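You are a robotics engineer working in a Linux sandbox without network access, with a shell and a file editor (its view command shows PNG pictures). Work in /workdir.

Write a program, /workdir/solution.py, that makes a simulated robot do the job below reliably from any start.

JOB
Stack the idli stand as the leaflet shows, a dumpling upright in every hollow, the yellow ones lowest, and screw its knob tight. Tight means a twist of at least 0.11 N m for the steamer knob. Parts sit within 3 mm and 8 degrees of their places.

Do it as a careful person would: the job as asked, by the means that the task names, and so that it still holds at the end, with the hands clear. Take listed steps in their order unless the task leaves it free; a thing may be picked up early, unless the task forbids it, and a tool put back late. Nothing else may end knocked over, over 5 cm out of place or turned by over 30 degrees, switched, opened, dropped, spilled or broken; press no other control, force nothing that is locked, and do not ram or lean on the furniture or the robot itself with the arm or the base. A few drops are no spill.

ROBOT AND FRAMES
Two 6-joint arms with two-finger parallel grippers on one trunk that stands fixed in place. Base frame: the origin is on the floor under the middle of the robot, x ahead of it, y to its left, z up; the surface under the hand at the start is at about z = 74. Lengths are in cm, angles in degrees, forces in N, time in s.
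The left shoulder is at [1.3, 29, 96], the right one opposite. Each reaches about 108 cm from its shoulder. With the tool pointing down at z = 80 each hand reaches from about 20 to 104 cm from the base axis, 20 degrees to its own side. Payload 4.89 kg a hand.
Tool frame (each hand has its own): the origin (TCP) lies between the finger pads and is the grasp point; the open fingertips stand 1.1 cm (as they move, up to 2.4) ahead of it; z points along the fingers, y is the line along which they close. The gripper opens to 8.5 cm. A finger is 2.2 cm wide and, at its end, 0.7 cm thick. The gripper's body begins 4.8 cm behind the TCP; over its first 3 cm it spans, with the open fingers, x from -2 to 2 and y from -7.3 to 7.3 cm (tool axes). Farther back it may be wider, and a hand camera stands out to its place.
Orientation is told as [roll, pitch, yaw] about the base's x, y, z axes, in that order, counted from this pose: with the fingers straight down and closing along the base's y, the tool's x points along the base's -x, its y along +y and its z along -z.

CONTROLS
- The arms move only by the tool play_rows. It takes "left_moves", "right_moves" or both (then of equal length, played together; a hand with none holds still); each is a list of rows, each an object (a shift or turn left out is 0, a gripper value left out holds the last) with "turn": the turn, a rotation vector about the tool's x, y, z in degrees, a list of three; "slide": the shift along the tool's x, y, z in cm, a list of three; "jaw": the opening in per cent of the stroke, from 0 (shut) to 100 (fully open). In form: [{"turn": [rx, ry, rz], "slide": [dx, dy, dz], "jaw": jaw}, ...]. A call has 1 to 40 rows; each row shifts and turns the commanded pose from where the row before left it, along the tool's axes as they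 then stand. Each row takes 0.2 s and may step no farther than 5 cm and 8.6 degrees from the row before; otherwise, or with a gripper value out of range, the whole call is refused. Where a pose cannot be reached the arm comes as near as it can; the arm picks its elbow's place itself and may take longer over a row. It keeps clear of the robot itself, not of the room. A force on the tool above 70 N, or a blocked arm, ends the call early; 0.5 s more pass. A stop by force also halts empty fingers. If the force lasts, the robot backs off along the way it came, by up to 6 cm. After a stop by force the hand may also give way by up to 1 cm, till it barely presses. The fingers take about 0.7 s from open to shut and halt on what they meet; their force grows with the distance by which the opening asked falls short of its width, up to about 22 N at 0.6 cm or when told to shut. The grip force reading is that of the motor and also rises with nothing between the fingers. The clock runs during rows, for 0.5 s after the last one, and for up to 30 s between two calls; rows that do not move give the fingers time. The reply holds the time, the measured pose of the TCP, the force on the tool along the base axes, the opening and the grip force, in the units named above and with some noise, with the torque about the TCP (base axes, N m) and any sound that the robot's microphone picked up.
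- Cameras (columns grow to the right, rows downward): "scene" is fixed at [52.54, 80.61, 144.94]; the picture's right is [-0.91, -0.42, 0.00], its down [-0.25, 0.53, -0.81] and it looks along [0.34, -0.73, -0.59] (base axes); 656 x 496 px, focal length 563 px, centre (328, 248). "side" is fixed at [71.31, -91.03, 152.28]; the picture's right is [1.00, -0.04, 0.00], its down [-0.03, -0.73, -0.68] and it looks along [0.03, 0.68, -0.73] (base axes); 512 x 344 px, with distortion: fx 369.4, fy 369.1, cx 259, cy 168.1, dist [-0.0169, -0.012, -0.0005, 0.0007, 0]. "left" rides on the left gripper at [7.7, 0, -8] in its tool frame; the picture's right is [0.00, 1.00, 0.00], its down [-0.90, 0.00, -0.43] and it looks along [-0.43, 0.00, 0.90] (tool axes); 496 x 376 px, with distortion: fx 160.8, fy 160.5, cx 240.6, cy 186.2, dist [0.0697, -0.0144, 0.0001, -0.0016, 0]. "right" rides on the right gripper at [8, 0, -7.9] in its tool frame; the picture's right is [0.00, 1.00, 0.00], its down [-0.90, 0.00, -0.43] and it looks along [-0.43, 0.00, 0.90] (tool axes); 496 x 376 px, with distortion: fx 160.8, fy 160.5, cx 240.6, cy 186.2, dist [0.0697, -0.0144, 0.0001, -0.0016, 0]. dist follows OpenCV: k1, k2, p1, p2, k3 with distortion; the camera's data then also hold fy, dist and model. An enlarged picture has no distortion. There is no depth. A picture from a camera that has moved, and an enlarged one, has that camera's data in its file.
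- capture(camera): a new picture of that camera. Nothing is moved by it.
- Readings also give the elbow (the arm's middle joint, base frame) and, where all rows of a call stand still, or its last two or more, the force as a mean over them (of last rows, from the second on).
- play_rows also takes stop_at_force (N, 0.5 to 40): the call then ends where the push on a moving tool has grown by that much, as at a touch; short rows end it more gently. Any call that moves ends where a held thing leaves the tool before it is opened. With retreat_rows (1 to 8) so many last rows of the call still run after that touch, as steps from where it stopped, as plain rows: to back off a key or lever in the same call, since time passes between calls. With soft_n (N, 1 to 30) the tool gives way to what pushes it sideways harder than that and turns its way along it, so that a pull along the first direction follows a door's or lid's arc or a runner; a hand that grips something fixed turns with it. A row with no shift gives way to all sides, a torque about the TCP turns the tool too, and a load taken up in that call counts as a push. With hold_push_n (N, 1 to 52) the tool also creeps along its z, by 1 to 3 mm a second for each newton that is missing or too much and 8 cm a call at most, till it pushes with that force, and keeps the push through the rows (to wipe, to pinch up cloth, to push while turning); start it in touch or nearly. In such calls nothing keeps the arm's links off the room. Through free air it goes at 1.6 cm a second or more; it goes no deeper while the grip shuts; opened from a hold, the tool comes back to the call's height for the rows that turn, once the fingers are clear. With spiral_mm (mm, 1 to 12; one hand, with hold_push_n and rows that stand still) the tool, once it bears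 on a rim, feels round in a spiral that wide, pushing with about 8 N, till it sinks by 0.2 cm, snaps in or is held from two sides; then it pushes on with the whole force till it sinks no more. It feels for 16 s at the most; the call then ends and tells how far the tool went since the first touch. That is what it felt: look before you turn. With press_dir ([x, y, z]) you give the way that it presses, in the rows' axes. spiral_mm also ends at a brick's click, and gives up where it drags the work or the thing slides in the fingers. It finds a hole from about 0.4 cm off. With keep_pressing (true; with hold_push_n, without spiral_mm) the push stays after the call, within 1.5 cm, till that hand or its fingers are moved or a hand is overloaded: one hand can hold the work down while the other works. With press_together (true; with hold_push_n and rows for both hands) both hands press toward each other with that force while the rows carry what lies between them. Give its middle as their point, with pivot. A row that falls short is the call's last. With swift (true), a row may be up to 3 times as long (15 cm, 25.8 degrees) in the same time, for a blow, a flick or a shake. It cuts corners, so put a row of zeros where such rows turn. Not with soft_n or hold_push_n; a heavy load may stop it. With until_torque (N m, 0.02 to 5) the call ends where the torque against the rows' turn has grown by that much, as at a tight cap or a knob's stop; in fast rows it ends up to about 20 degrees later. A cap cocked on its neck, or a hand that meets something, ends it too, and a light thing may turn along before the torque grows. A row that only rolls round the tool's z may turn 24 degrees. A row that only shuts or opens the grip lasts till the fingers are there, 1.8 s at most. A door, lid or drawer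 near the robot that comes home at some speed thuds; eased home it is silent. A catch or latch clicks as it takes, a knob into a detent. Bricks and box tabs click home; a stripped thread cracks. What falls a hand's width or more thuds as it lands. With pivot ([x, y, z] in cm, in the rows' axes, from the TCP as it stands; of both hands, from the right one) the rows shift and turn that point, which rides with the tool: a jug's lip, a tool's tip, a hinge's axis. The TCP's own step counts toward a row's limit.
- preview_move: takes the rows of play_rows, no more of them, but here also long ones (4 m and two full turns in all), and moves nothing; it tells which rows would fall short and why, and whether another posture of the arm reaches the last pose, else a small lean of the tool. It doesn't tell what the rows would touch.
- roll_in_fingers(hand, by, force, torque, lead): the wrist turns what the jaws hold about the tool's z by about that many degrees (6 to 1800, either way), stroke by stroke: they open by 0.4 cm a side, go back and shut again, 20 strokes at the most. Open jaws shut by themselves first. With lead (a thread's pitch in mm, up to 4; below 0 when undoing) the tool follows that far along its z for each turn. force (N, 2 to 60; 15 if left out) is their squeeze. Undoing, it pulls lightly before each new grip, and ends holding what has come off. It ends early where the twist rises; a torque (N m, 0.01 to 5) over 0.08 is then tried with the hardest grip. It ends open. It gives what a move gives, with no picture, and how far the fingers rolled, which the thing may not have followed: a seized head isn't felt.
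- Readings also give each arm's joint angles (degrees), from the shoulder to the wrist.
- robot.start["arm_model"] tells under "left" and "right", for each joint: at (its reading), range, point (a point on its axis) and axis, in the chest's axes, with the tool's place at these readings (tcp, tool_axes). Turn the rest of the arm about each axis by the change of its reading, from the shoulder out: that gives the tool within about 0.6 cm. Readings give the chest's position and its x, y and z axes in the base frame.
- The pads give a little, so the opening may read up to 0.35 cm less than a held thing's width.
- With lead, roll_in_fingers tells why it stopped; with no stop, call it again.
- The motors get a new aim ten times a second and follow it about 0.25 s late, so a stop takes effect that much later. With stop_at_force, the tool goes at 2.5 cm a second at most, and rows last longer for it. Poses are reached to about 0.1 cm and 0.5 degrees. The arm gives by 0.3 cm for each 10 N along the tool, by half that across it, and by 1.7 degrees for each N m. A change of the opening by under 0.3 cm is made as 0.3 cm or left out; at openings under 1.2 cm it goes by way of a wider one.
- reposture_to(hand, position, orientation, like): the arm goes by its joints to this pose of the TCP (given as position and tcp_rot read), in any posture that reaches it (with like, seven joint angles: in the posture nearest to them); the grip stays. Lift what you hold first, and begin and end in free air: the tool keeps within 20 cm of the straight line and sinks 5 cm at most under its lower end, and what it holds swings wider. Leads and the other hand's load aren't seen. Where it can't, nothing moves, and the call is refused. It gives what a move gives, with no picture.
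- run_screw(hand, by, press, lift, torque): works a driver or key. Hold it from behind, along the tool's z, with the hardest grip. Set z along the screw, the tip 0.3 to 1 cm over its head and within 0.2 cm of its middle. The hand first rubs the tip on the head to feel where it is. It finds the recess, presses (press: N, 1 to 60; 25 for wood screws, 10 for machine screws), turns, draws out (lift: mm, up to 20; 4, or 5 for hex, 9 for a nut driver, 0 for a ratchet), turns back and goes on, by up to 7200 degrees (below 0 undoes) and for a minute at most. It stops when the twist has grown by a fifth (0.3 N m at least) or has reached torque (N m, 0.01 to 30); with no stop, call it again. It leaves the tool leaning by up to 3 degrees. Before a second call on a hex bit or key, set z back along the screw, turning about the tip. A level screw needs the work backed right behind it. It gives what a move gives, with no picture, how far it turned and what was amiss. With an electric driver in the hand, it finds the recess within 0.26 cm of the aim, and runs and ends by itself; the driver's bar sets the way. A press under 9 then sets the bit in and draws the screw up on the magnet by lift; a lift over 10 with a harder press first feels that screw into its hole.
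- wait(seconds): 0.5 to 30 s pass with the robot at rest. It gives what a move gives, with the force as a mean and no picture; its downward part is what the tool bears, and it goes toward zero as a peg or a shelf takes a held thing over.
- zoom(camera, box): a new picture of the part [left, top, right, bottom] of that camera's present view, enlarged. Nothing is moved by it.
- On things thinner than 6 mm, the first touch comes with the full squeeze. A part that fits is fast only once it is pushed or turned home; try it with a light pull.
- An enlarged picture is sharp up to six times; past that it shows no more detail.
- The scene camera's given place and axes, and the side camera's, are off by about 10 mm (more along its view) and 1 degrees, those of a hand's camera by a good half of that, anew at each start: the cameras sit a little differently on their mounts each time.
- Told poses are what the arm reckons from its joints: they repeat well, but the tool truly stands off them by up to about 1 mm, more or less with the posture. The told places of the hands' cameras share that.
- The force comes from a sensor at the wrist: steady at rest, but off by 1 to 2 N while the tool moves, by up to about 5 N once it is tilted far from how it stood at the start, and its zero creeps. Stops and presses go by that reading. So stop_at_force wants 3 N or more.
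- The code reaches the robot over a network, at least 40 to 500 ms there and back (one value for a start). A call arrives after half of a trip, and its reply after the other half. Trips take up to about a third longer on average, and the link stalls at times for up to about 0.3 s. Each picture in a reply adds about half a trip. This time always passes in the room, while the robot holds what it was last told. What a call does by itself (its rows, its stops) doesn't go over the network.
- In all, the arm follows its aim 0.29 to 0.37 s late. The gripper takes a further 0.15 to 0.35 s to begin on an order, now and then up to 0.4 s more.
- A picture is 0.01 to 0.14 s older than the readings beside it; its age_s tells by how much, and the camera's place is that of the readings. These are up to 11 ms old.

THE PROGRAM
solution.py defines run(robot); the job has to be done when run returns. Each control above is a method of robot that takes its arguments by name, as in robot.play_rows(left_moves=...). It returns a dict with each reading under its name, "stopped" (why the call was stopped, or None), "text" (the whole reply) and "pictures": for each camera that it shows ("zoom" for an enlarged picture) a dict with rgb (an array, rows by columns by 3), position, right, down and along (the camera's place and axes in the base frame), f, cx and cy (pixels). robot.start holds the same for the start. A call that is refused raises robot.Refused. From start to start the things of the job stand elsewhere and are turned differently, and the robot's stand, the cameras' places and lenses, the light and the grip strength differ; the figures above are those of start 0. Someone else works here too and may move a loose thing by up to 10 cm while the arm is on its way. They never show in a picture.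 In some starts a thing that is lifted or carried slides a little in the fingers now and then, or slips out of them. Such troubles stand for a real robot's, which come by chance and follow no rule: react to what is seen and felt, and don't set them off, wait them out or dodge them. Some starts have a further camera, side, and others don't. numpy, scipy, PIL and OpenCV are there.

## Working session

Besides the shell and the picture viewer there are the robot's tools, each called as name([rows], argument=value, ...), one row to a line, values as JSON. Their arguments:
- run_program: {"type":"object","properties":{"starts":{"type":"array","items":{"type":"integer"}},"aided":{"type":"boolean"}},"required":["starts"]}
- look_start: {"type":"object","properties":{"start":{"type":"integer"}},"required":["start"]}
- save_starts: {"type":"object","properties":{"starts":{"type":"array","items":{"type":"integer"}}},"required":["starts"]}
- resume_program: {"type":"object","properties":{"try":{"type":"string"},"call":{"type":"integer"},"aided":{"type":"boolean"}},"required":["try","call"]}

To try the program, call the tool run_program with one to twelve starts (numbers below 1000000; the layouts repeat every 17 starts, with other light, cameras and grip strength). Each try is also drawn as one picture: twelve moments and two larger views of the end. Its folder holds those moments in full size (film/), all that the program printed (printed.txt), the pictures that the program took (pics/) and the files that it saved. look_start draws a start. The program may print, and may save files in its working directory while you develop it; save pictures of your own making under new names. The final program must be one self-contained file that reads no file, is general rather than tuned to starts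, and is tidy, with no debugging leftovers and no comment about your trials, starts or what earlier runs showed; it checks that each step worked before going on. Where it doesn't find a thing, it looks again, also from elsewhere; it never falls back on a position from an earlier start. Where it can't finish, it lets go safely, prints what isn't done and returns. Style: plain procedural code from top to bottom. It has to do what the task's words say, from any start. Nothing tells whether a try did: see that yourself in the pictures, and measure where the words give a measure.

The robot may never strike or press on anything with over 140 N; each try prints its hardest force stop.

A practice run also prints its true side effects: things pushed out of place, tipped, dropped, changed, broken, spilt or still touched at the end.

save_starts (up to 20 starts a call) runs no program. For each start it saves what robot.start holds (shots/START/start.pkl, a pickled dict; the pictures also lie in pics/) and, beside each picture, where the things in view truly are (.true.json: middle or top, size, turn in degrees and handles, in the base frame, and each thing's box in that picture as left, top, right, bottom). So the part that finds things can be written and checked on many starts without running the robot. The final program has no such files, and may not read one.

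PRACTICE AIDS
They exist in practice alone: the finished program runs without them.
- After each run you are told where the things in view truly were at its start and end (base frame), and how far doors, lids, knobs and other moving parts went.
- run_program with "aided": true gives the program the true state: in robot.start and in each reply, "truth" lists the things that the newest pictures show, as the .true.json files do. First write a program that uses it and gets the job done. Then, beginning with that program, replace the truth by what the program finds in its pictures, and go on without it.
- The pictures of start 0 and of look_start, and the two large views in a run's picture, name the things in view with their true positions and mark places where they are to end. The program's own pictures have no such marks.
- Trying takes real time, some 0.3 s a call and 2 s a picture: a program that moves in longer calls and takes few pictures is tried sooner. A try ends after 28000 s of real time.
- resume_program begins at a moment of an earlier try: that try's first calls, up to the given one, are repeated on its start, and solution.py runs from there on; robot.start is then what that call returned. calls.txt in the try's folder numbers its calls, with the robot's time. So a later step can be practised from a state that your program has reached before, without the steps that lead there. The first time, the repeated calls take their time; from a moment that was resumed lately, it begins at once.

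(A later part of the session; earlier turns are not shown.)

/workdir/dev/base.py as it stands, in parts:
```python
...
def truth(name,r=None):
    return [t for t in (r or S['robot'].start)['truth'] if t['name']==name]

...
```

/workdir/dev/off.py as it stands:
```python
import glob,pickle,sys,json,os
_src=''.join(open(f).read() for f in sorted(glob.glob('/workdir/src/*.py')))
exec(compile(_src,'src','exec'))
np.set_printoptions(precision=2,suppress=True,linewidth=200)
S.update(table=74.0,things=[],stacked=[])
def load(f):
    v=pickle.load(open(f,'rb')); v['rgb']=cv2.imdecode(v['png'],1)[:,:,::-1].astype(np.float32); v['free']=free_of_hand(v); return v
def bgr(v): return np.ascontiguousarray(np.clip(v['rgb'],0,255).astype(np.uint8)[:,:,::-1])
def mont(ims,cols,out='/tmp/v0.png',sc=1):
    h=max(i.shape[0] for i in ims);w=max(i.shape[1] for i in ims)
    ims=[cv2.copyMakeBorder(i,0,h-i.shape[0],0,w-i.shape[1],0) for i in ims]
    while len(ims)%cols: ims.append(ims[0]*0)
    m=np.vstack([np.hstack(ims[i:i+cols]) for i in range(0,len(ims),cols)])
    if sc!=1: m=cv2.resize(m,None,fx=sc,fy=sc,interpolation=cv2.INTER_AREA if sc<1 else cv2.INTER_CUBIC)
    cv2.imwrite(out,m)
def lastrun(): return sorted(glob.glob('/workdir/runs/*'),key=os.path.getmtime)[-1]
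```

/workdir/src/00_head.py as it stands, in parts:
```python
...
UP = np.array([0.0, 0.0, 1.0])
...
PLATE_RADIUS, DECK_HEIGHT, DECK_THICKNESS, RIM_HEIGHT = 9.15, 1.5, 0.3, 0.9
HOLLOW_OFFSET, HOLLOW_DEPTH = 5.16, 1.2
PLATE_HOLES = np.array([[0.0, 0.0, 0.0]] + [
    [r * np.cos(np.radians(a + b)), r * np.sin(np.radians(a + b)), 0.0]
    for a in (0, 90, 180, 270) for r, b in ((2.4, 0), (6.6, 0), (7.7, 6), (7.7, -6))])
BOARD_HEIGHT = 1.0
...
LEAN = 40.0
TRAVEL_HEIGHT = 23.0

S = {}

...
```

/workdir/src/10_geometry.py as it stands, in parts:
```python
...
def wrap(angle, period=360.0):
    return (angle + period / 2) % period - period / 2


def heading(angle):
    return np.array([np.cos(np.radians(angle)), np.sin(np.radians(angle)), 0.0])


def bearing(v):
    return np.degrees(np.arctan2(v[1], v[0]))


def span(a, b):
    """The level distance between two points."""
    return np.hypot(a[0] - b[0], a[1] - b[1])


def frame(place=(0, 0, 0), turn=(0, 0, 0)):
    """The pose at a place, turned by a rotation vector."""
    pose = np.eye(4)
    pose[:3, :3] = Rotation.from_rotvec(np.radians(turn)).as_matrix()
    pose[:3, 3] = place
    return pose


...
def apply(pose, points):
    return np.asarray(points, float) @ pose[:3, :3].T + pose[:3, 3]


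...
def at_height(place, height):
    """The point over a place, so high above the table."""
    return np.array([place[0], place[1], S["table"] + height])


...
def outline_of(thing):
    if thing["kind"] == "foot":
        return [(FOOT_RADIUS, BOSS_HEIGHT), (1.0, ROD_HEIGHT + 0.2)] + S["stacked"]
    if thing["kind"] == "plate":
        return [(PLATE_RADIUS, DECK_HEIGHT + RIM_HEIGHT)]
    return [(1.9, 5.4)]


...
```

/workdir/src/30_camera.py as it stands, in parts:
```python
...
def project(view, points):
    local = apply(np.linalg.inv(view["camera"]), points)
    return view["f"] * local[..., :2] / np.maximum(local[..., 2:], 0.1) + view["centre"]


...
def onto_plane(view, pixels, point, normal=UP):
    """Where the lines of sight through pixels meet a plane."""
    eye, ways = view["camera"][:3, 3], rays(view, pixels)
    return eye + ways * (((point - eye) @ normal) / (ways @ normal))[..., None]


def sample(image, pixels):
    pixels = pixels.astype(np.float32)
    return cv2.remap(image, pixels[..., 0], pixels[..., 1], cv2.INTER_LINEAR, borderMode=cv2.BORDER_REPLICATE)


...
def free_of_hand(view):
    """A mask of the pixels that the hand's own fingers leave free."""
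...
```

View /tmp/v0.png

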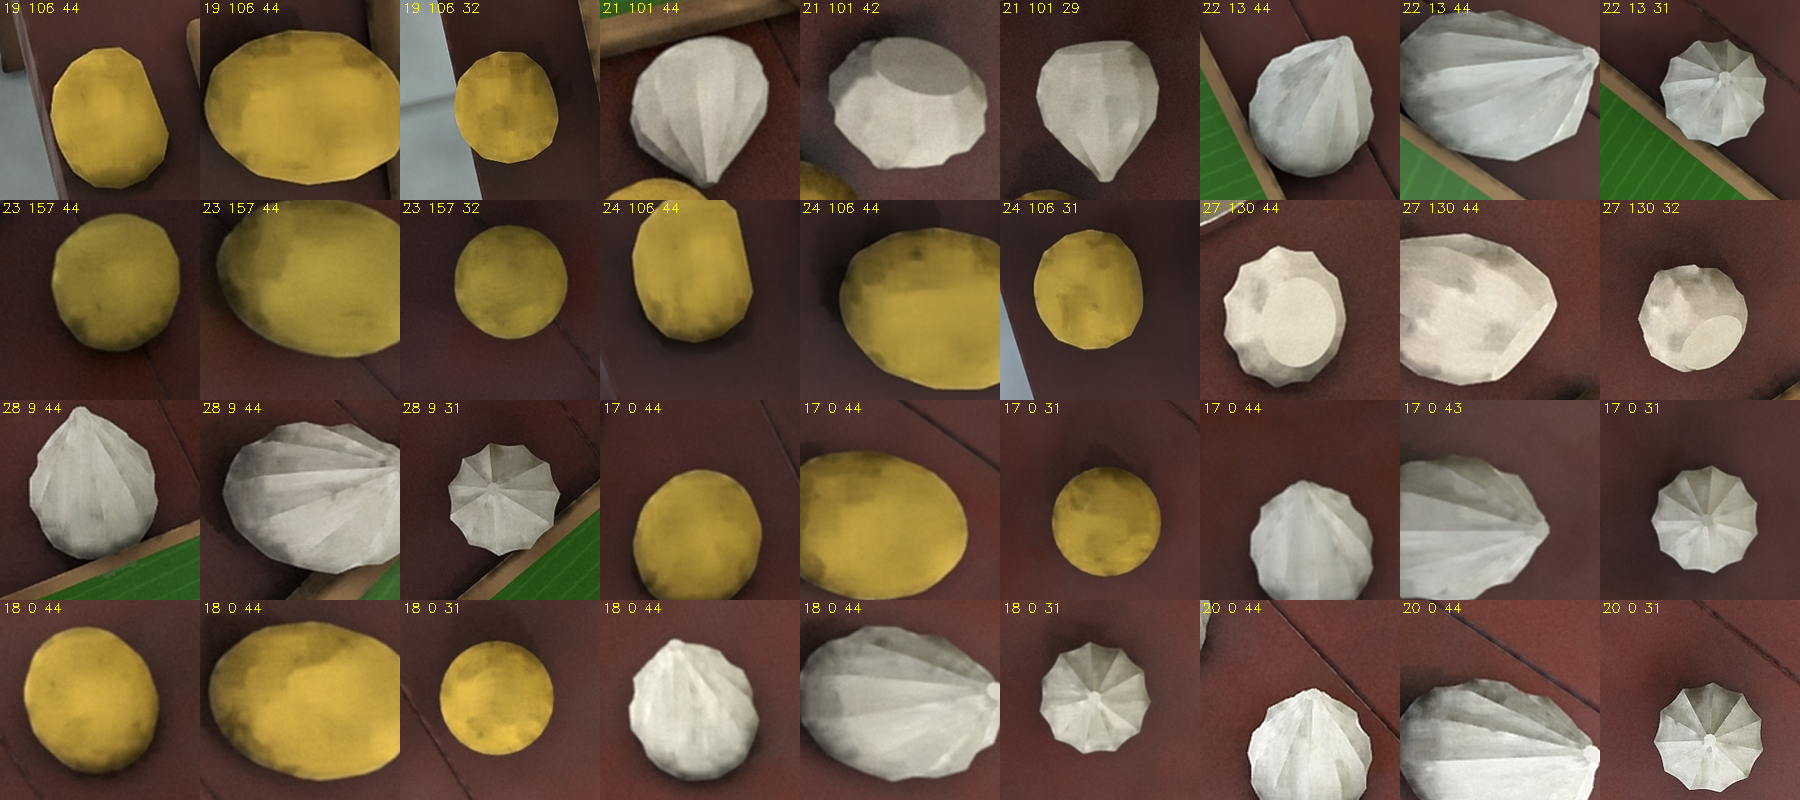

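```bash
cd /workdir; cat > src/40_plates.py <<'E'


# ---------------------------------------------------------------- plates, and the cameras' true mounts

def disc(radius):
    return cv2.getStructuringElement(cv2.MORPH_ELLIPSE, (2 * int(radius) + 1,) * 2)


def flatten(view, pose, radius, cell):
    """The picture as it lies on a pose's x-y plane, where it is valid, and the cells' places in that plane."""
    ticks = np.arange(-radius, radius + cell / 2, cell)
    grid = np.stack(np.meshgrid(ticks, ticks, [0.0]), -1)[:, :, 0]
    pixels = project(view, apply(pose, grid))
    return sample(view["rgb"], pixels), usable(view, pixels), grid


def usable(view, pixels):
    inside = ((pixels > 1) & (pixels < np.array(view["free"].shape[::-1]) - 2)).all(-1)
    return inside & (sample(view["free"], pixels) > 0)


def dark_spots(view, pose, radius):
    """Small dark spots on a bright plane, as places in that plane."""
    rgb, valid, grid = flatten(view, pose, radius, 0.05)
    light = cv2.GaussianBlur(rgb[..., 1], (0, 0), 1.0)
    around = cv2.morphologyEx(light, cv2.MORPH_CLOSE, disc(7))
    depth = (around - light) / (around + 10)
    count, labels, stats, _ = cv2.connectedComponentsWithStats(((depth > 0.25) & valid).astype(np.uint8))
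    sizes = stats[:, 2:4]
    good = [i for i in range(1, count) if 3 <= sizes[i].min() and sizes[i].max() <= min(12, 1.7 * sizes[i].min())]
    middles = np.array(ndimage.center_of_mass(depth - 0.2, labels, good)).reshape(-1, 2)
    return grid[0, 0] + 0.05 * np.column_stack([middles[:, ::-1], np.zeros(len(middles))])


def match_holes(view, guess, reach, turns=range(0, 90, 2)):
    """Pairs a plate's steam holes with dark spots: the plate's pose in the guessed plane, the holes, their pixels."""
    spots = dark_spots(view, guess, PLATE_RADIUS + reach)
    best, pose = 0.0, np.eye(4)
    for turn in turns:
        shifts = (spots[:, None] - apply(frame(turn=turn * UP), STEAM_HOLES)).reshape(-1, 3)
        shifts = shifts[np.linalg.norm(shifts, axis=1) < reach]
        votes = np.exp(-((shifts[:, None] - shifts) ** 2).sum(-1) / 0.3 ** 2).sum(1)
        if len(votes) and votes.max() > best:
            best, pose = votes.max(), frame(shifts[votes.argmax()], turn * UP)
    if best < 3:
        return None
    apart = np.linalg.norm(apply(pose, STEAM_HOLES)[:, None] - spots, axis=2)
    found = apart.min(1) < 0.5
    if found.sum() < 7:
        return None
    return guess @ pose, STEAM_HOLES[found], project(view, apply(guess, spots[apart.argmin(1)][found]))


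def misses(view, points, pixels):
    """By how many cm points miss the lines of sight through their pixels."""
    depth = apply(np.linalg.inv(view["camera"]), points)[:, 2:]
    return ((project(view, points) - pixels) * depth / view["f"]).ravel()


def plate_pose(view, guess, reach, level=True, turns=range(0, 90, 2)):
    """The pose of a plate's deck from its steam holes, or None."""
    for _ in range(2):
        match = match_holes(view, guess, reach, turns)
        if match is None:
            return None
        pose, holes, pixels = match
        stiff = np.array([0, 0, 0.01, 1, 1, 0]) if level else np.full(6, 0.001)
        fit = least_squares(lambda q: np.append(misses(view, apply(pose @ frame(q[:3], q[3:]), holes), pixels), stiff * q),
                            np.zeros(6), loss="cauchy", f_scale=0.04)
        guess, reach, turns = pose @ frame(fit.x[:3], fit.x[3:]), 0.5, [0]
    return guess if (np.abs(fit.fun[:-6]).reshape(-1, 2).max(1) < 0.08).sum() >= 7 else None


def fit_mount(views, guess):
    """The error of a camera's mount, and the pose of the plate, from several pictures of that plate."""
    pairs = []
    for view in views:
        match = match_holes(view, guess, 2.5)
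        if match is not None:
            guess = frame(guess[:3, 3], UP * bearing(match[0][:3, 0])) if not pairs else guess
            quarter = 90 * round(bearing((np.linalg.inv(guess) @ match[0])[:3, 0]) / 90)
            pairs.append((view, apply(frame(turn=quarter * UP), match[1]), match[2]))
    if len(pairs) < 4:
        return None

    def errors(q):
        error, plate = frame(q[:3], q[3:6]), guess @ frame(q[6:9], q[9] * UP)
        return np.concatenate([0.01 * q[:6]] + [misses(dict(view, camera=view["told"] @ error), apply(plate, holes), pixels)
                                                for view, holes, pixels in pairs])

    fit = least_squares(errors, np.zeros(10), loss="soft_l1", f_scale=0.04)
    S["dbg"] = (fit, pairs)
    if np.median(np.abs(fit.fun)) > 0.06:
        return None
    return frame(fit.x[:3], fit.x[3:6]), guess @ frame(fit.x[6:9], fit.x[9] * UP)
E
python3 - <<'E'
import re
s=open('/workdir/src/00_head.py').read()
s=s.replace('''PLATE_HOLES = np.array([[0.0, 0.0, 0.0]] + [
    [r * np.cos(np.radians(a + b)), r * np.sin(np.radians(a + b)), 0.0]
    for a in (0, 90, 180, 270) for r, b in ((2.4, 0), (6.6, 0), (7.7, 6), (7.7, -6))])''','''STEAM_HOLES = np.array([[r * np.cos(np.radians(a + b)), r * np.sin(np.radians(a + b)), 0.0]
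                        for a in (0, 90, 180, 270) for r, b in ((2.4, 0), (6.6, 0), (7.7, 6), (7.7, -6))])''')
open('/workdir/src/00_head.py','w').write(s)
E
cat > /tmp/a.py <<'E'
exec(open('/workdir/dev/off.py').read())
import time
np.set_printoptions(precision=3)
cal={}
for st in (17,18,19,20,21,22,23,24,27,28,29,30):
    T=pickle.load(open('runs/009_start%d/truth.pkl'%st,'rb'))
    t=min((t for t in T if 'plate' in t['name']),key=lambda t:t['centre'][0]+t['centre'][1]); P=at_height(t['centre'],1.5)
    for h in 'lr':
        vs=[load(f) for f in sorted(glob.glob('runs/009_start%d/c%s?.pkl'%(st,h)))]
        t0=time.time(); r=fit_mount(vs,frame(P))
        if r is None: print(st,h,'fail'); continue
        fit,pairs=S['dbg']
        print(st,h,[len(p[1]) for p in pairs],fit.x[:6],r[1][:3,3]-P,round(wrap(bearing(r[1][:3,0])-t['yaw'],90),1),np.std(fit.fun[6:]).round(3),round(time.time()-t0,1))
        cal[st,h]=(r,pairs)
pickle.dump({k:v[0] for k,v in cal.items()},open('dev/cal.pkl','wb'))
# pattern
res=[]
for k,((err,pl),pairs) in cal.items():
    for v,holes,px in pairs:
        q=apply(np.linalg.inv(pl),onto_plane(dict(v,camera=v['told']@err),px,pl[:3,3]))
        for a,b in zip(holes,q): res.append((round(np.linalg.norm(a),1),np.linalg.norm(b),abs(wrap(bearing(b),90))))
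res=np.array(res)
for r in (2.4,6.6,7.7): print(r,np.median(res[res[:,0]==r],0))
E
python3 /tmp/a.py
```

```text
17 l [16, 16, 16, 16, 16, 16] [ 0.103  0.339 -0.35   0.039  0.254  0.321] [-0.017 -0.108 -0.044] -0.0 0.012 0.2
17 r [16, 16, 16, 16, 16] [-0.468 -0.477 -0.726 -0.018  0.393  0.454] [-0.106 -0.045 -0.134] -0.5 0.011 0.2
18 l [9, 14, 15, 13, 14, 9] [ 0.494  0.25   1.92  -0.256  0.014 -0.051] [-0.034 -0.061 -0.014] 0.4 0.009 0.2
18 r [16, 16, 16, 16, 16] [ 0.156  0.15   0.562  0.249 -0.133  0.201] [ 0.013 -0.013 -0.139] -0.0 0.013 0.2
19 l [16, 16, 16, 16, 15, 16] [-0.468  0.685 -0.417 -0.02   0.026  0.183] [-0.161  0.012 -0.054] 0.3 0.011 0.2
19 r [16, 16, 16, 16, 16] [ 0.123 -0.283 -0.416  0.089 -0.587  0.157] [-0.063  0.077 -0.117] -0.0 0.009 0.2
20 l [16, 16, 16, 16, 16, 16] [-0.073 -0.122  0.481  0.345  0.054 -0.151] [-0.022 -0.052 -0.002] -0.6 0.01 0.2
20 r [16, 16, 16, 16, 16] [-0.36  -1.038  0.126  0.261  0.085  0.306] [-0.058  0.05  -0.06 ] -0.8 0.011 0.2
21 l [16, 16, 16, 16, 16, 14] [ 0.279 -0.314 -1.869 -0.254 -0.491  0.048] [ 0.068 -0.062  0.052] -0.2 0.016 0.2
21 r [16, 16, 16, 16, 16] [ 0.258  0.099 -0.189  0.585 -0.452 -0.145] [ 0.008 -0.089 -0.081] -0.1 0.006 0.2
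22 l [16, 16, 16, 16, 16] [-0.674 -0.575 -0.76  -0.049  0.253  0.131] [0.114 0.064 0.007] -0.6 0.013 0.2
22 r [16, 16, 16, 16, 16] [-0.054  0.277 -0.651 -0.207 -0.755  0.255] [ 0.147 -0.05  -0.072] -0.4 0.016 0.2
23 l [16, 16, 16, 16, 16] [-0.343 -0.157  0.223  0.055  0.191  0.181] [-0.028  0.126  0.042] 0.1 0.006 0.2
23 r [16, 16, 16, 16, 16] [-0.025  0.565 -0.166  0.108 -0.577 -0.251] [ 0.038  0.038 -0.095] 0.2 0.008 0.2
24 l [16, 16, 16, 16, 14, 16] [-0.437  0.513  0.365 -0.096  0.264  0.224] [-0.043  0.095 -0.004] 0.2 0.015 0.2
24 r [16, 16, 16, 16, 16] [ 0.185  0.154  1.524  0.134  0.335 -0.427] [ 0.009  0.078 -0.106] 0.4 0.006 0.2
27 l [16, 16, 16, 16, 16, 16] [-0.249 -0.188  0.344  0.299 -0.106  0.288] [-0.091 -0.048  0.012] 0.2 0.017 0.2
27 r [16, 16, 16, 16, 16] [ 0.029 -0.41  -0.668 -0.284  0.766 -0.261] [-0.065  0.091 -0.055] 0.4 0.011 0.2
28 l [16, 16, 16, 16, 16] [-0.076  0.323 -0.357 -0.202 -0.221  0.393] [0.15  0.001 0.019] 0.1 0.008 0.2
28 r [16, 16, 16, 16, 16] [-0.079 -0.326  1.086 -0.74   0.075  0.347] [ 0.008 -0.085 -0.084] 0.3 0.008 0.2
29 l [16, 16, 16, 16, 16, 16] [-0.366 -0.332  0.099 -0.212 -0.257 -0.352] [ 0.143  0.011 -0.024] 0.2 0.023 0.2
29 r [16, 16, 16, 16, 16] [-0.062  0.266 -0.08   0.169  0.104  0.517] [-0.051  0.01  -0.025] 0.0 0.014 0.2
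30 l [16, 16, 16, 16, 16, 16] [ 0.058 -0.339  0.167 -0.182 -0.266 -0.095] [ 0.076  0.037 -0.038] -0.5 0.01 0.2
30 r [16, 16, 16, 16, 16] [ 0.012  0.263 -0.677  0.144  0.296  0.267] [-0.016  0.021 -0.082] -0.2 0.009 0.2
2.4 [2.4   2.4   0.172]
6.6 [6.6   6.6   0.065]
7.7 [7.7   7.7   6.001]
```

```bash
cd /workdir; python3 - <<'E'
s=open('/workdir/src/40_plates.py').read()
i=s.index('def fit_mount')
s=s[:i]+'''def pair_views(views, error, place):
    """Each picture of one plate with the holes that it shows, and that plate's rough pose."""
    pairs, plate = [], None
    for view in views:
        match = match_holes(dict(view, camera=view["told"] @ error), frame(place), 3.0)
        if match is not None:
            plate = match[0] if plate is None else plate
            quarter = 90 * round(bearing((np.linalg.inv(plate) @ match[0])[:3, 0]) / 90)
            pairs.append((view, apply(frame(turn=quarter * UP), match[1]), match[2]))
    return pairs, plate


def fit_mount(views, place):
    """The error of a camera's mount, and the pose of a plate, from several pictures of that plate. Or None."""
    error = max((frame(along * UP) for along in (0.0, -1.5, 1.5)),
                key=lambda tried: sum(len(holes) for _, holes, _ in pair_views(views, tried, place)[0]))
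    for _ in range(2):
        pairs, plate = pair_views(views, error, place)
        if len(pairs) < 4:
            return None

        def errors(q):
            return np.concatenate([0.01 * q[:6]] + [
                misses(dict(view, camera=view["told"] @ frame(q[:3], q[3:6])),
                       apply(plate @ frame(q[6:9], q[9] * UP), holes), pixels) for view, holes, pixels in pairs])

        fit = least_squares(errors, np.zeros(10), loss="soft_l1", f_scale=0.04)
        error, plate = frame(fit.x[:3], fit.x[3:6]), plate @ frame(fit.x[6:9], fit.x[9] * UP)
        place = plate[:3, 3]
    return (error, plate) if np.median(np.abs(fit.fun)) < 0.06 else None


def white_of(views, plate):
    """The colour in which a camera shows the bare steel of a plate."""
    steel = []
    for view in views:
        rgb, valid, _ = flatten(view, plate, 5.5, 0.25)
        steel.append(rgb[valid & (rgb.max(-1) < 245) & (rgb.min(-1) > 60)])
    steel = np.vstack(steel)
    return np.median(steel / steel[:, 1:2], axis=0)
'''
open('/workdir/src/40_plates.py','w').write(s)
E
cat > dev/mkcal.py <<'E'
exec(open('/workdir/dev/off.py').read())
np.set_printoptions(precision=3)
cal={}
for st in (17,18,19,20,21,22,23,24,27,28,29,30):
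    T=pickle.load(open('runs/009_start%d/truth.pkl'%st,'rb'))
    t=min((t for t in T if 'plate' in t['name']),key=lambda t:t['centre'][0]+t['centre'][1]); P=at_height(t['centre'],1.5)
    for h in ('left','right'):
        vs=[load(f) for f in sorted(glob.glob('runs/009_start%d/c%s?.pkl'%(st,h[0])))]
        err,pl=fit_mount(vs,P+[0.5,0.8,0]); w=white_of([dict(v,camera=v['told']@err) for v in vs],pl)
        cal[st,h]=(err,w); print(st,h,err[:3,3],pl[:3,3]-P,w)
pickle.dump(cal,open('dev/cal.pkl','wb'))
E
python3 dev/mkcal.py
cat >> dev/off.py <<'E'
STARTS=(17,18,19,20,21,22,23,24,27,28,29,30)
def cload(st,name):
    v=load('/workdir/runs/009_start%d/%s.pkl'%(st,name)); err,w=pickle.load(open('/workdir/dev/cal.pkl','rb'))[st,v['hand']]
    v['camera']=v['told']@err; v['rgb']=v['rgb']/w.astype(np.float32); v['free']=free_of_hand(v); return v
def truth(st): return pickle.load(open('/workdir/runs/009_start%d/truth.pkl'%st,'rb'))
E
```

```text
17 left [ 0.099  0.337 -0.349] [-0.017 -0.108 -0.045] [0.97  1.    0.978]
17 right [-0.469 -0.478 -0.726] [-0.107 -0.045 -0.133] [0.991 1.    0.962]
18 left [0.533 0.23  1.923] [-0.035 -0.062 -0.011] [1.043 1.    0.924]
18 right [0.155 0.148 0.561] [ 0.013 -0.013 -0.139] [1.004 1.    0.933]
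19 left [-0.474  0.684 -0.415] [-0.161  0.012 -0.054] [1.034 1.    0.923]
19 right [ 0.122 -0.282 -0.415] [-0.063  0.077 -0.116] [1.019 1.    0.908]
20 left [-0.072 -0.125  0.48 ] [-0.022 -0.052 -0.002] [0.979 1.    0.993]
20 right [-0.362 -1.036  0.125] [-0.057  0.05  -0.06 ] [0.978 1.    0.98 ]
21 left [ 0.241 -0.327 -1.872] [ 0.069 -0.064  0.051] [1.029 1.    0.937]
21 right [ 0.256  0.099 -0.188] [ 0.008 -0.089 -0.081] [1.025 1.    0.931]
22 left [-0.668 -0.575 -0.761] [0.114 0.064 0.008] [0.955 1.    0.986]
22 right [-0.053  0.277 -0.65 ] [ 0.147 -0.05  -0.072] [0.963 1.    0.983]
23 left [-0.341 -0.158  0.224] [-0.028  0.126  0.043] [0.918 1.    1.017]
23 right [-0.022  0.568 -0.165] [ 0.038  0.038 -0.095] [0.94  1.    1.001]
24 left [-0.435  0.513  0.366] [-0.043  0.096 -0.004] [1.001 1.    0.967]
24 right [0.184 0.153 1.525] [ 0.009  0.078 -0.106] [0.987 1.    0.992]
27 left [-0.251 -0.189  0.345] [-0.091 -0.048  0.011] [1.056 1.    0.906]
27 right [ 0.022 -0.409 -0.667] [-0.065  0.091 -0.055] [1.042 1.    0.92 ]
28 left [-0.079  0.324 -0.356] [0.15  0.001 0.019] [1.038 1.    0.942]
28 right [-0.078 -0.327  1.086] [ 0.008 -0.085 -0.083] [1.023 1.    0.94 ]
29 left [-0.365 -0.337  0.098] [ 0.143  0.011 -0.023] [1.053 1.    0.889]
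29 right [-0.057  0.266 -0.08 ] [-0.051  0.01  -0.025] [1.081 1.    0.858]
30 left [ 0.058 -0.336  0.167] [ 0.076  0.037 -0.038] [0.994 1.    0.945]
30 right [ 0.011  0.263 -0.678] [-0.016  0.022 -0.082] [1.076 1.    0.879]
```

```bash
cd /workdir; cat > src/50_survey.py <<'E'


# ---------------------------------------------------------------- finding the things

def hues(rgb):
    """Masks of the table's red, the board's green, the yellow dough and all that has no colour."""
    smooth = cv2.GaussianBlur(rgb, (0, 0), 0.8) + 2
    red, warm = np.log(smooth[..., 0] / smooth[..., 1]), np.log(smooth[..., 1] / smooth[..., 2])
    return {"red": (red > 0.2) & (warm < 0.55 * red), "green": red < -0.14,
            "yellow": (warm > 0.5) & (red > -0.05) & (red < 0.42), "grey": (red > -0.12) & (red < 0.15) & (warm < 0.26)}


def chart(views, height):
    """The table at a height, put together from the views that look most steeply down: colours, seen cells, places."""
    grid = np.stack(np.meshgrid(np.arange(40, 130, CELL), np.arange(-90, 75, CELL), [S["table"] + height]), -1)[:, :, 0]
    rgb, nearest = np.zeros(grid.shape, np.float32), np.full(grid.shape[:2], np.inf)
    for view in views:
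        pixels = project(view, grid)
        away = np.linalg.norm(grid - view["camera"][:3, 3], axis=-1)
        better = usable(view, pixels) & (away < nearest)
        rgb[better], nearest[better] = sample(view["rgb"], pixels)[better], away[better]
    return rgb, np.isfinite(nearest), grid


def charted(mask, points):
    """What a chart's mask holds at places."""
    cells = (np.asarray(points)[..., 1::-1] - [-90, 40]) / CELL
    return ndimage.map_coordinates(mask.astype(np.uint8), np.moveaxis(cells, -1, 0), order=0) > 0


def hull_of(mask):
    """The convex hull of a mask's broad parts."""
    broad = cv2.morphologyEx(mask.astype(np.uint8), cv2.MORPH_OPEN, disc(2.5 / CELL))
    hull = np.zeros_like(broad)
    if broad.any():
        cv2.fillConvexPoly(hull, cv2.convexHull(cv2.findNonZero(broad)), 1)
    return hull > 0


def filled(mask, largest):
    """A mask with its holes filled, up to so many cells in size."""
    labels, _ = ndimage.label(~mask)
    return mask | (np.bincount(labels.ravel()) <= largest)[labels]


def discs_in(mask, cell, smallest):
    """The largest discs that fit into a mask without much overlap, as (row, column, radius)."""
    room = cv2.distanceTransform(np.pad(mask, 1).astype(np.uint8), cv2.DIST_L2, 0)[1:-1, 1:-1] * cell
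    peaks = np.argwhere((room >= smallest) & (room == cv2.dilate(room, disc(0.6 * smallest / cell))))
    discs = []
    for row, column in sorted(peaks, key=lambda peak: -room[tuple(peak)]):
        if all(np.hypot(row - r, column - c) * cell > radius + 0.3 * room[row, column] for r, c, radius in discs):
            discs.append((row, column, room[row, column]))
    return discs


def find_furniture(views):
    """Notes how far the table reaches and where the leaflet stands."""
    rgb, seen, grid = chart(views, 0.0)
    hue = hues(rgb)
    S["top"] = hull_of(hue["red"] & seen)
    rest = filled(hue["grey"] & seen, 12 / CELL ** 2) & S["top"]
    for thing in large_things(views):
        rest &= np.linalg.norm(grid[..., :2] - thing["at"][:2], axis=-1) > outline_of(thing)[0][0] + 1.2
    labels, count = ndimage.label(cv2.morphologyEx(rest.astype(np.uint8), cv2.MORPH_OPEN, disc(2.5 / CELL)))
    if count:
        card = grid[labels == 1 + np.bincount(labels.ravel())[1:].argmax()]
        edge = card[card[:, 0] < card[:, 0].min() + 5]
        S["leaflet"] = (edge[:, 0].min(), edge[:, 1].min(), edge[:, 1].max())


def large_things(views):
    """The plates and the foot that views show whole."""
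    rgb, seen, grid = chart(views, 1.2)
    steel = filled(hues(rgb)["grey"] & seen, 12 / CELL ** 2)
    things = []
    for row, column, radius in discs_in(steel, CELL, 5.5):
        place = grid[row, column]
        ring = place + (radius + 1.3) * np.array([heading(a) for a in range(0, 360, 5)])
        bare = charted(hues(rgb)["red"] | hues(rgb)["green"], ring).mean()
        if bare > 0.45 and charted(seen, ring).mean() > 0.9 and radius < 10.5:
            things.append({"kind": "plate" if radius > 7.8 else "foot", "at": place, "dbg": (radius, bare)})
    return things


def small_things(view):
    """The dumplings, spacers and knob that a view shows whole."""
    middle = onto_plane(view, np.array(view["free"].shape[::-1]) / 2, at_height((0, 0), 1.7))
    rgb, valid, grid = flatten(view, frame(middle), 34, 0.1)
    grid, hue, eye = grid + middle, hues(rgb), view["camera"][:3, 3]
    behind = eye + (grid - eye) * (eye[2] - S["table"]) / (eye[2] - middle[2])
    light = cv2.GaussianBlur(rgb[..., 1], (0, 0), 0.8)
    if not (hue["red"] & valid).any():
        return []
    light /= np.median(rgb[hue["red"] & valid][:, 0])
    grey = filled(hue["grey"] & valid, 120) & charted(S["top"], behind)
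    things = []
    for colour, mask in (("yellow", filled(hue["yellow"] & valid, 120)), ("grey", grey)):
        for row, column, radius in discs_in(mask, 0.1, 0.55 if colour == "grey" else 1.1):
            if radius > 2.3 or not 30 < min(row, column) <= max(row, column) < len(grid) - 31:
                continue
            near = np.s_[row - 30:row + 31, column - 30:column + 31]
            out = np.linalg.norm(grid[near] - grid[row, column], axis=-1)
            ring = (out > radius + 0.5) & (out < radius + 1.0)
            if not valid[near][out < radius + 1.0].all() or mask[near][ring].mean() > 0.35:
                continue
            shade = np.median(light[near][out < 0.9 * radius])
            bore = light[near][out < 0.45].min() / np.median(light[near][(out > 0.5) & (out < 0.85)])
            kind = ("round" if colour == "yellow" else "spacer" if radius < 1.13 or (radius < 1.35 and bore < 0.5)
                    else "pointed" if shade > 1.0 else "knob")
            things.append({"kind": kind, "at": grid[row, column], "slant": span(eye, grid[row, column]) / (eye[2] - middle[2]),
                           "dbg": (radius, shade, bore, mask[near][ring].mean())})
    return things
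E
python3 - <<'E'
s=open('/workdir/src/00_head.py').read()
s=s.replace('TRAVEL_HEIGHT = 23.0\n','TRAVEL_HEIGHT = 23.0\nCELL = 0.25\n')
open('/workdir/src/00_head.py','w').write(s)
E
cat > /tmp/a.py <<'E'
exec(open('/workdir/dev/off.py').read())
import time
ims=[]; rows=[]
for st in STARTS:
    vs=[cload(st,'s%d'%i) for i in range(10)]; T=truth(st); t0=time.time()
    find_furniture(vs); L=large_things(vs); t1=time.time()
    Sm=[t for v in vs for t in small_things(v)]
    print(st,np.array(S['leaflet']),[(t['kind'],np.round(t['dbg'],2).tolist(),round(min(span(t['at'],u['centre']) for u in T),1)) for t in L],round(t1-t0,1),round(time.time()-t1,1))
    rgb,seen,grid=chart(vs,1.5); im=np.ascontiguousarray(np.clip(rgb,0,255).astype(np.uint8)[:,:,::-1])
    cv2.drawContours(im,cv2.findContours(S['top'].astype(np.uint8),0,1)[0],-1,(255,0,0),1)
    for t in Sm:
        c={'round':(0,255,255),'pointed':(255,255,255),'spacer':(255,255,0),'knob':(255,0,255)}[t['kind']]
        cv2.circle(im,(int((t['at'][0]-40)/CELL),int((t['at'][1]+90)/CELL)),11,c,1)
        rows.append((st,t['kind'],*t['at'][:2],t['slant'],*t['dbg']))
    ims.append(np.ascontiguousarray(im.transpose(1,0,2)[::-1,::-1][30:320,40:620]))
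mont(ims,3)
pickle.dump(rows,open('/tmp/rows.pkl','wb'))
for k in ('round','pointed','spacer','knob'):
    R=np.array([r[4:] for r in rows if r[1]==k]); print(k,len(R)); print(np.percentile(R,[0,5,50,95,100],axis=0))
E
python3 /tmp/a.py
```

```text
17 [108.   -30.    12.25] [('plate', [9.42, 1.0], np.float64(0.2)), ('plate', [9.17, 0.9], np.float64(0.2)), ('plate', [9.17, 0.9], np.float64(0.3)), ('foot', [6.49, 1.0], np.float64(0.2))] 0.8 0.8
18 [106.75 -22.5   21.75] [('plate', [9.1, 1.0], np.float64(0.2)), ('plate', [9.06, 1.0], np.float64(0.4)), ('plate', [9.01, 1.0], np.float64(0.4)), ('foot', [6.54, 1.0], np.float64(0.2))] 0.7 0.8
19 [103.75 -21.    24.  ] [('plate', [9.5, 1.0], np.float64(0.2)), ('plate', [9.03, 1.0], np.float64(0.2)), ('plate', [9.0, 1.0], np.float64(0.7)), ('foot', [6.5, 1.0], np.float64(0.4))] 0.7 0.7
20 [106.5  -29.5   12.75] [('plate', [9.17, 1.0], np.float64(0.2)), ('plate', [9.17, 1.0], np.float64(0.3)), ('plate', [8.98, 0.97], np.float64(0.5)), ('foot', [6.45, 1.0], np.float64(0.2))] 0.7 0.8
21 [107.   -23.75  19.25] [('plate', [9.17, 1.0], np.float64(0.2)), ('plate', [9.1, 1.0], np.float64(0.2)), ('plate', [8.92, 1.0], np.float64(0.2)), ('foot', [6.43, 1.0], np.float64(0.4))] 0.7 0.7
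22 [106.   -31.25  10.75] [('plate', [9.3, 1.0], np.float64(0.1)), ('plate', [9.17, 1.0], np.float64(0.1)), ('plate', [9.17, 1.0], np.float64(0.4)), ('foot', [6.41, 1.0], np.float64(0.1))] 0.7 0.7
23 [107.5 -30.5  11.5] [('plate', [9.25, 1.0], np.float64(0.4)), ('plate', [9.15, 1.0], np.float64(0.6)), ('plate', [8.84, 1.0], np.float64(0.4)), ('foot', [6.43, 1.0], np.float64(0.1))] 0.6 0.8
24 [107.5  -23.75  19.  ] [('plate', [9.17, 1.0], np.float64(0.3)), ('plate', [9.03, 1.0], np.float64(0.2)), ('plate', [9.01, 1.0], np.float64(0.4)), ('foot', [6.37, 1.0], np.float64(0.4))] 0.6 0.7
27 [107.5  -23.75  19.  ] [('plate', [9.51, 1.0], np.float64(0.0)), ('plate', [9.17, 1.0], np.float64(0.2)), ('plate', [9.0, 1.0], np.float64(0.5)), ('foot', [6.37, 1.0], np.float64(0.4))] 0.6 0.7
28 [107.75 -31.75  10.25] [('plate', [9.5, 1.0], np.float64(0.2)), ('plate', [9.09, 1.0], np.float64(0.2)), ('plate', [9.06, 1.0], np.float64(0.6)), ('foot', [6.43, 1.0], np.float64(0.1))] 0.7 0.7
29 [107.75 -24.    19.  ] [('plate', [9.49, 1.0], np.float64(0.2)), ('plate', [9.17, 1.0], np.float64(0.1)), ('plate', [9.09, 1.0], np.float64(0.1)), ('foot', [6.54, 1.0], np.float64(0.3))] 0.7 0.8
30 [105.75 -26.    16.5 ] [('plate', [9.09, 1.0], np.float64(0.5)), ('plate', [9.06, 1.0], np.float64(0.2)), ('plate', [8.95, 0.97], np.float64(0.7)), ('foot', [6.62, 1.0], np.float64(0.1))] 0.7 0.7
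round 98
[[0.07 1.7  1.37 0.8  0.  ]
 [0.16 1.73 1.4  0.85 0.  ]
 [0.38 1.84 1.71 0.93 0.  ]
 [0.65 1.91 2.   0.98 0.01]
 [0.74 1.98 2.14 1.   0.04]]
pointed 213
[[0.01 1.62 1.46 0.63 0.  ]
 [0.08 1.65 1.65 0.71 0.  ]
 [0.4  1.7  1.96 0.88 0.  ]
 [0.68 1.77 2.36 0.98 0.01]
 [0.81 1.82 2.53 1.04 0.12]]
spacer 101
[[0.03 0.58 1.23 0.02 0.  ]
 [0.15 0.98 1.34 0.04 0.  ]
 [0.42 1.08 1.93 0.12 0.  ]
 [0.71 1.14 2.97 0.23 0.03]
 [0.77 1.2  3.27 1.41 0.11]]
knob 21
[[0.14 1.24 0.43 0.85 0.  ]
 [0.2  1.26 0.44 0.88 0.  ]
 [0.36 1.32 0.51 0.93 0.  ]
 [0.59 1.36 0.8  0.97 0.  ]
 [0.75 1.36 0.82 0.97 0.  ]]
```

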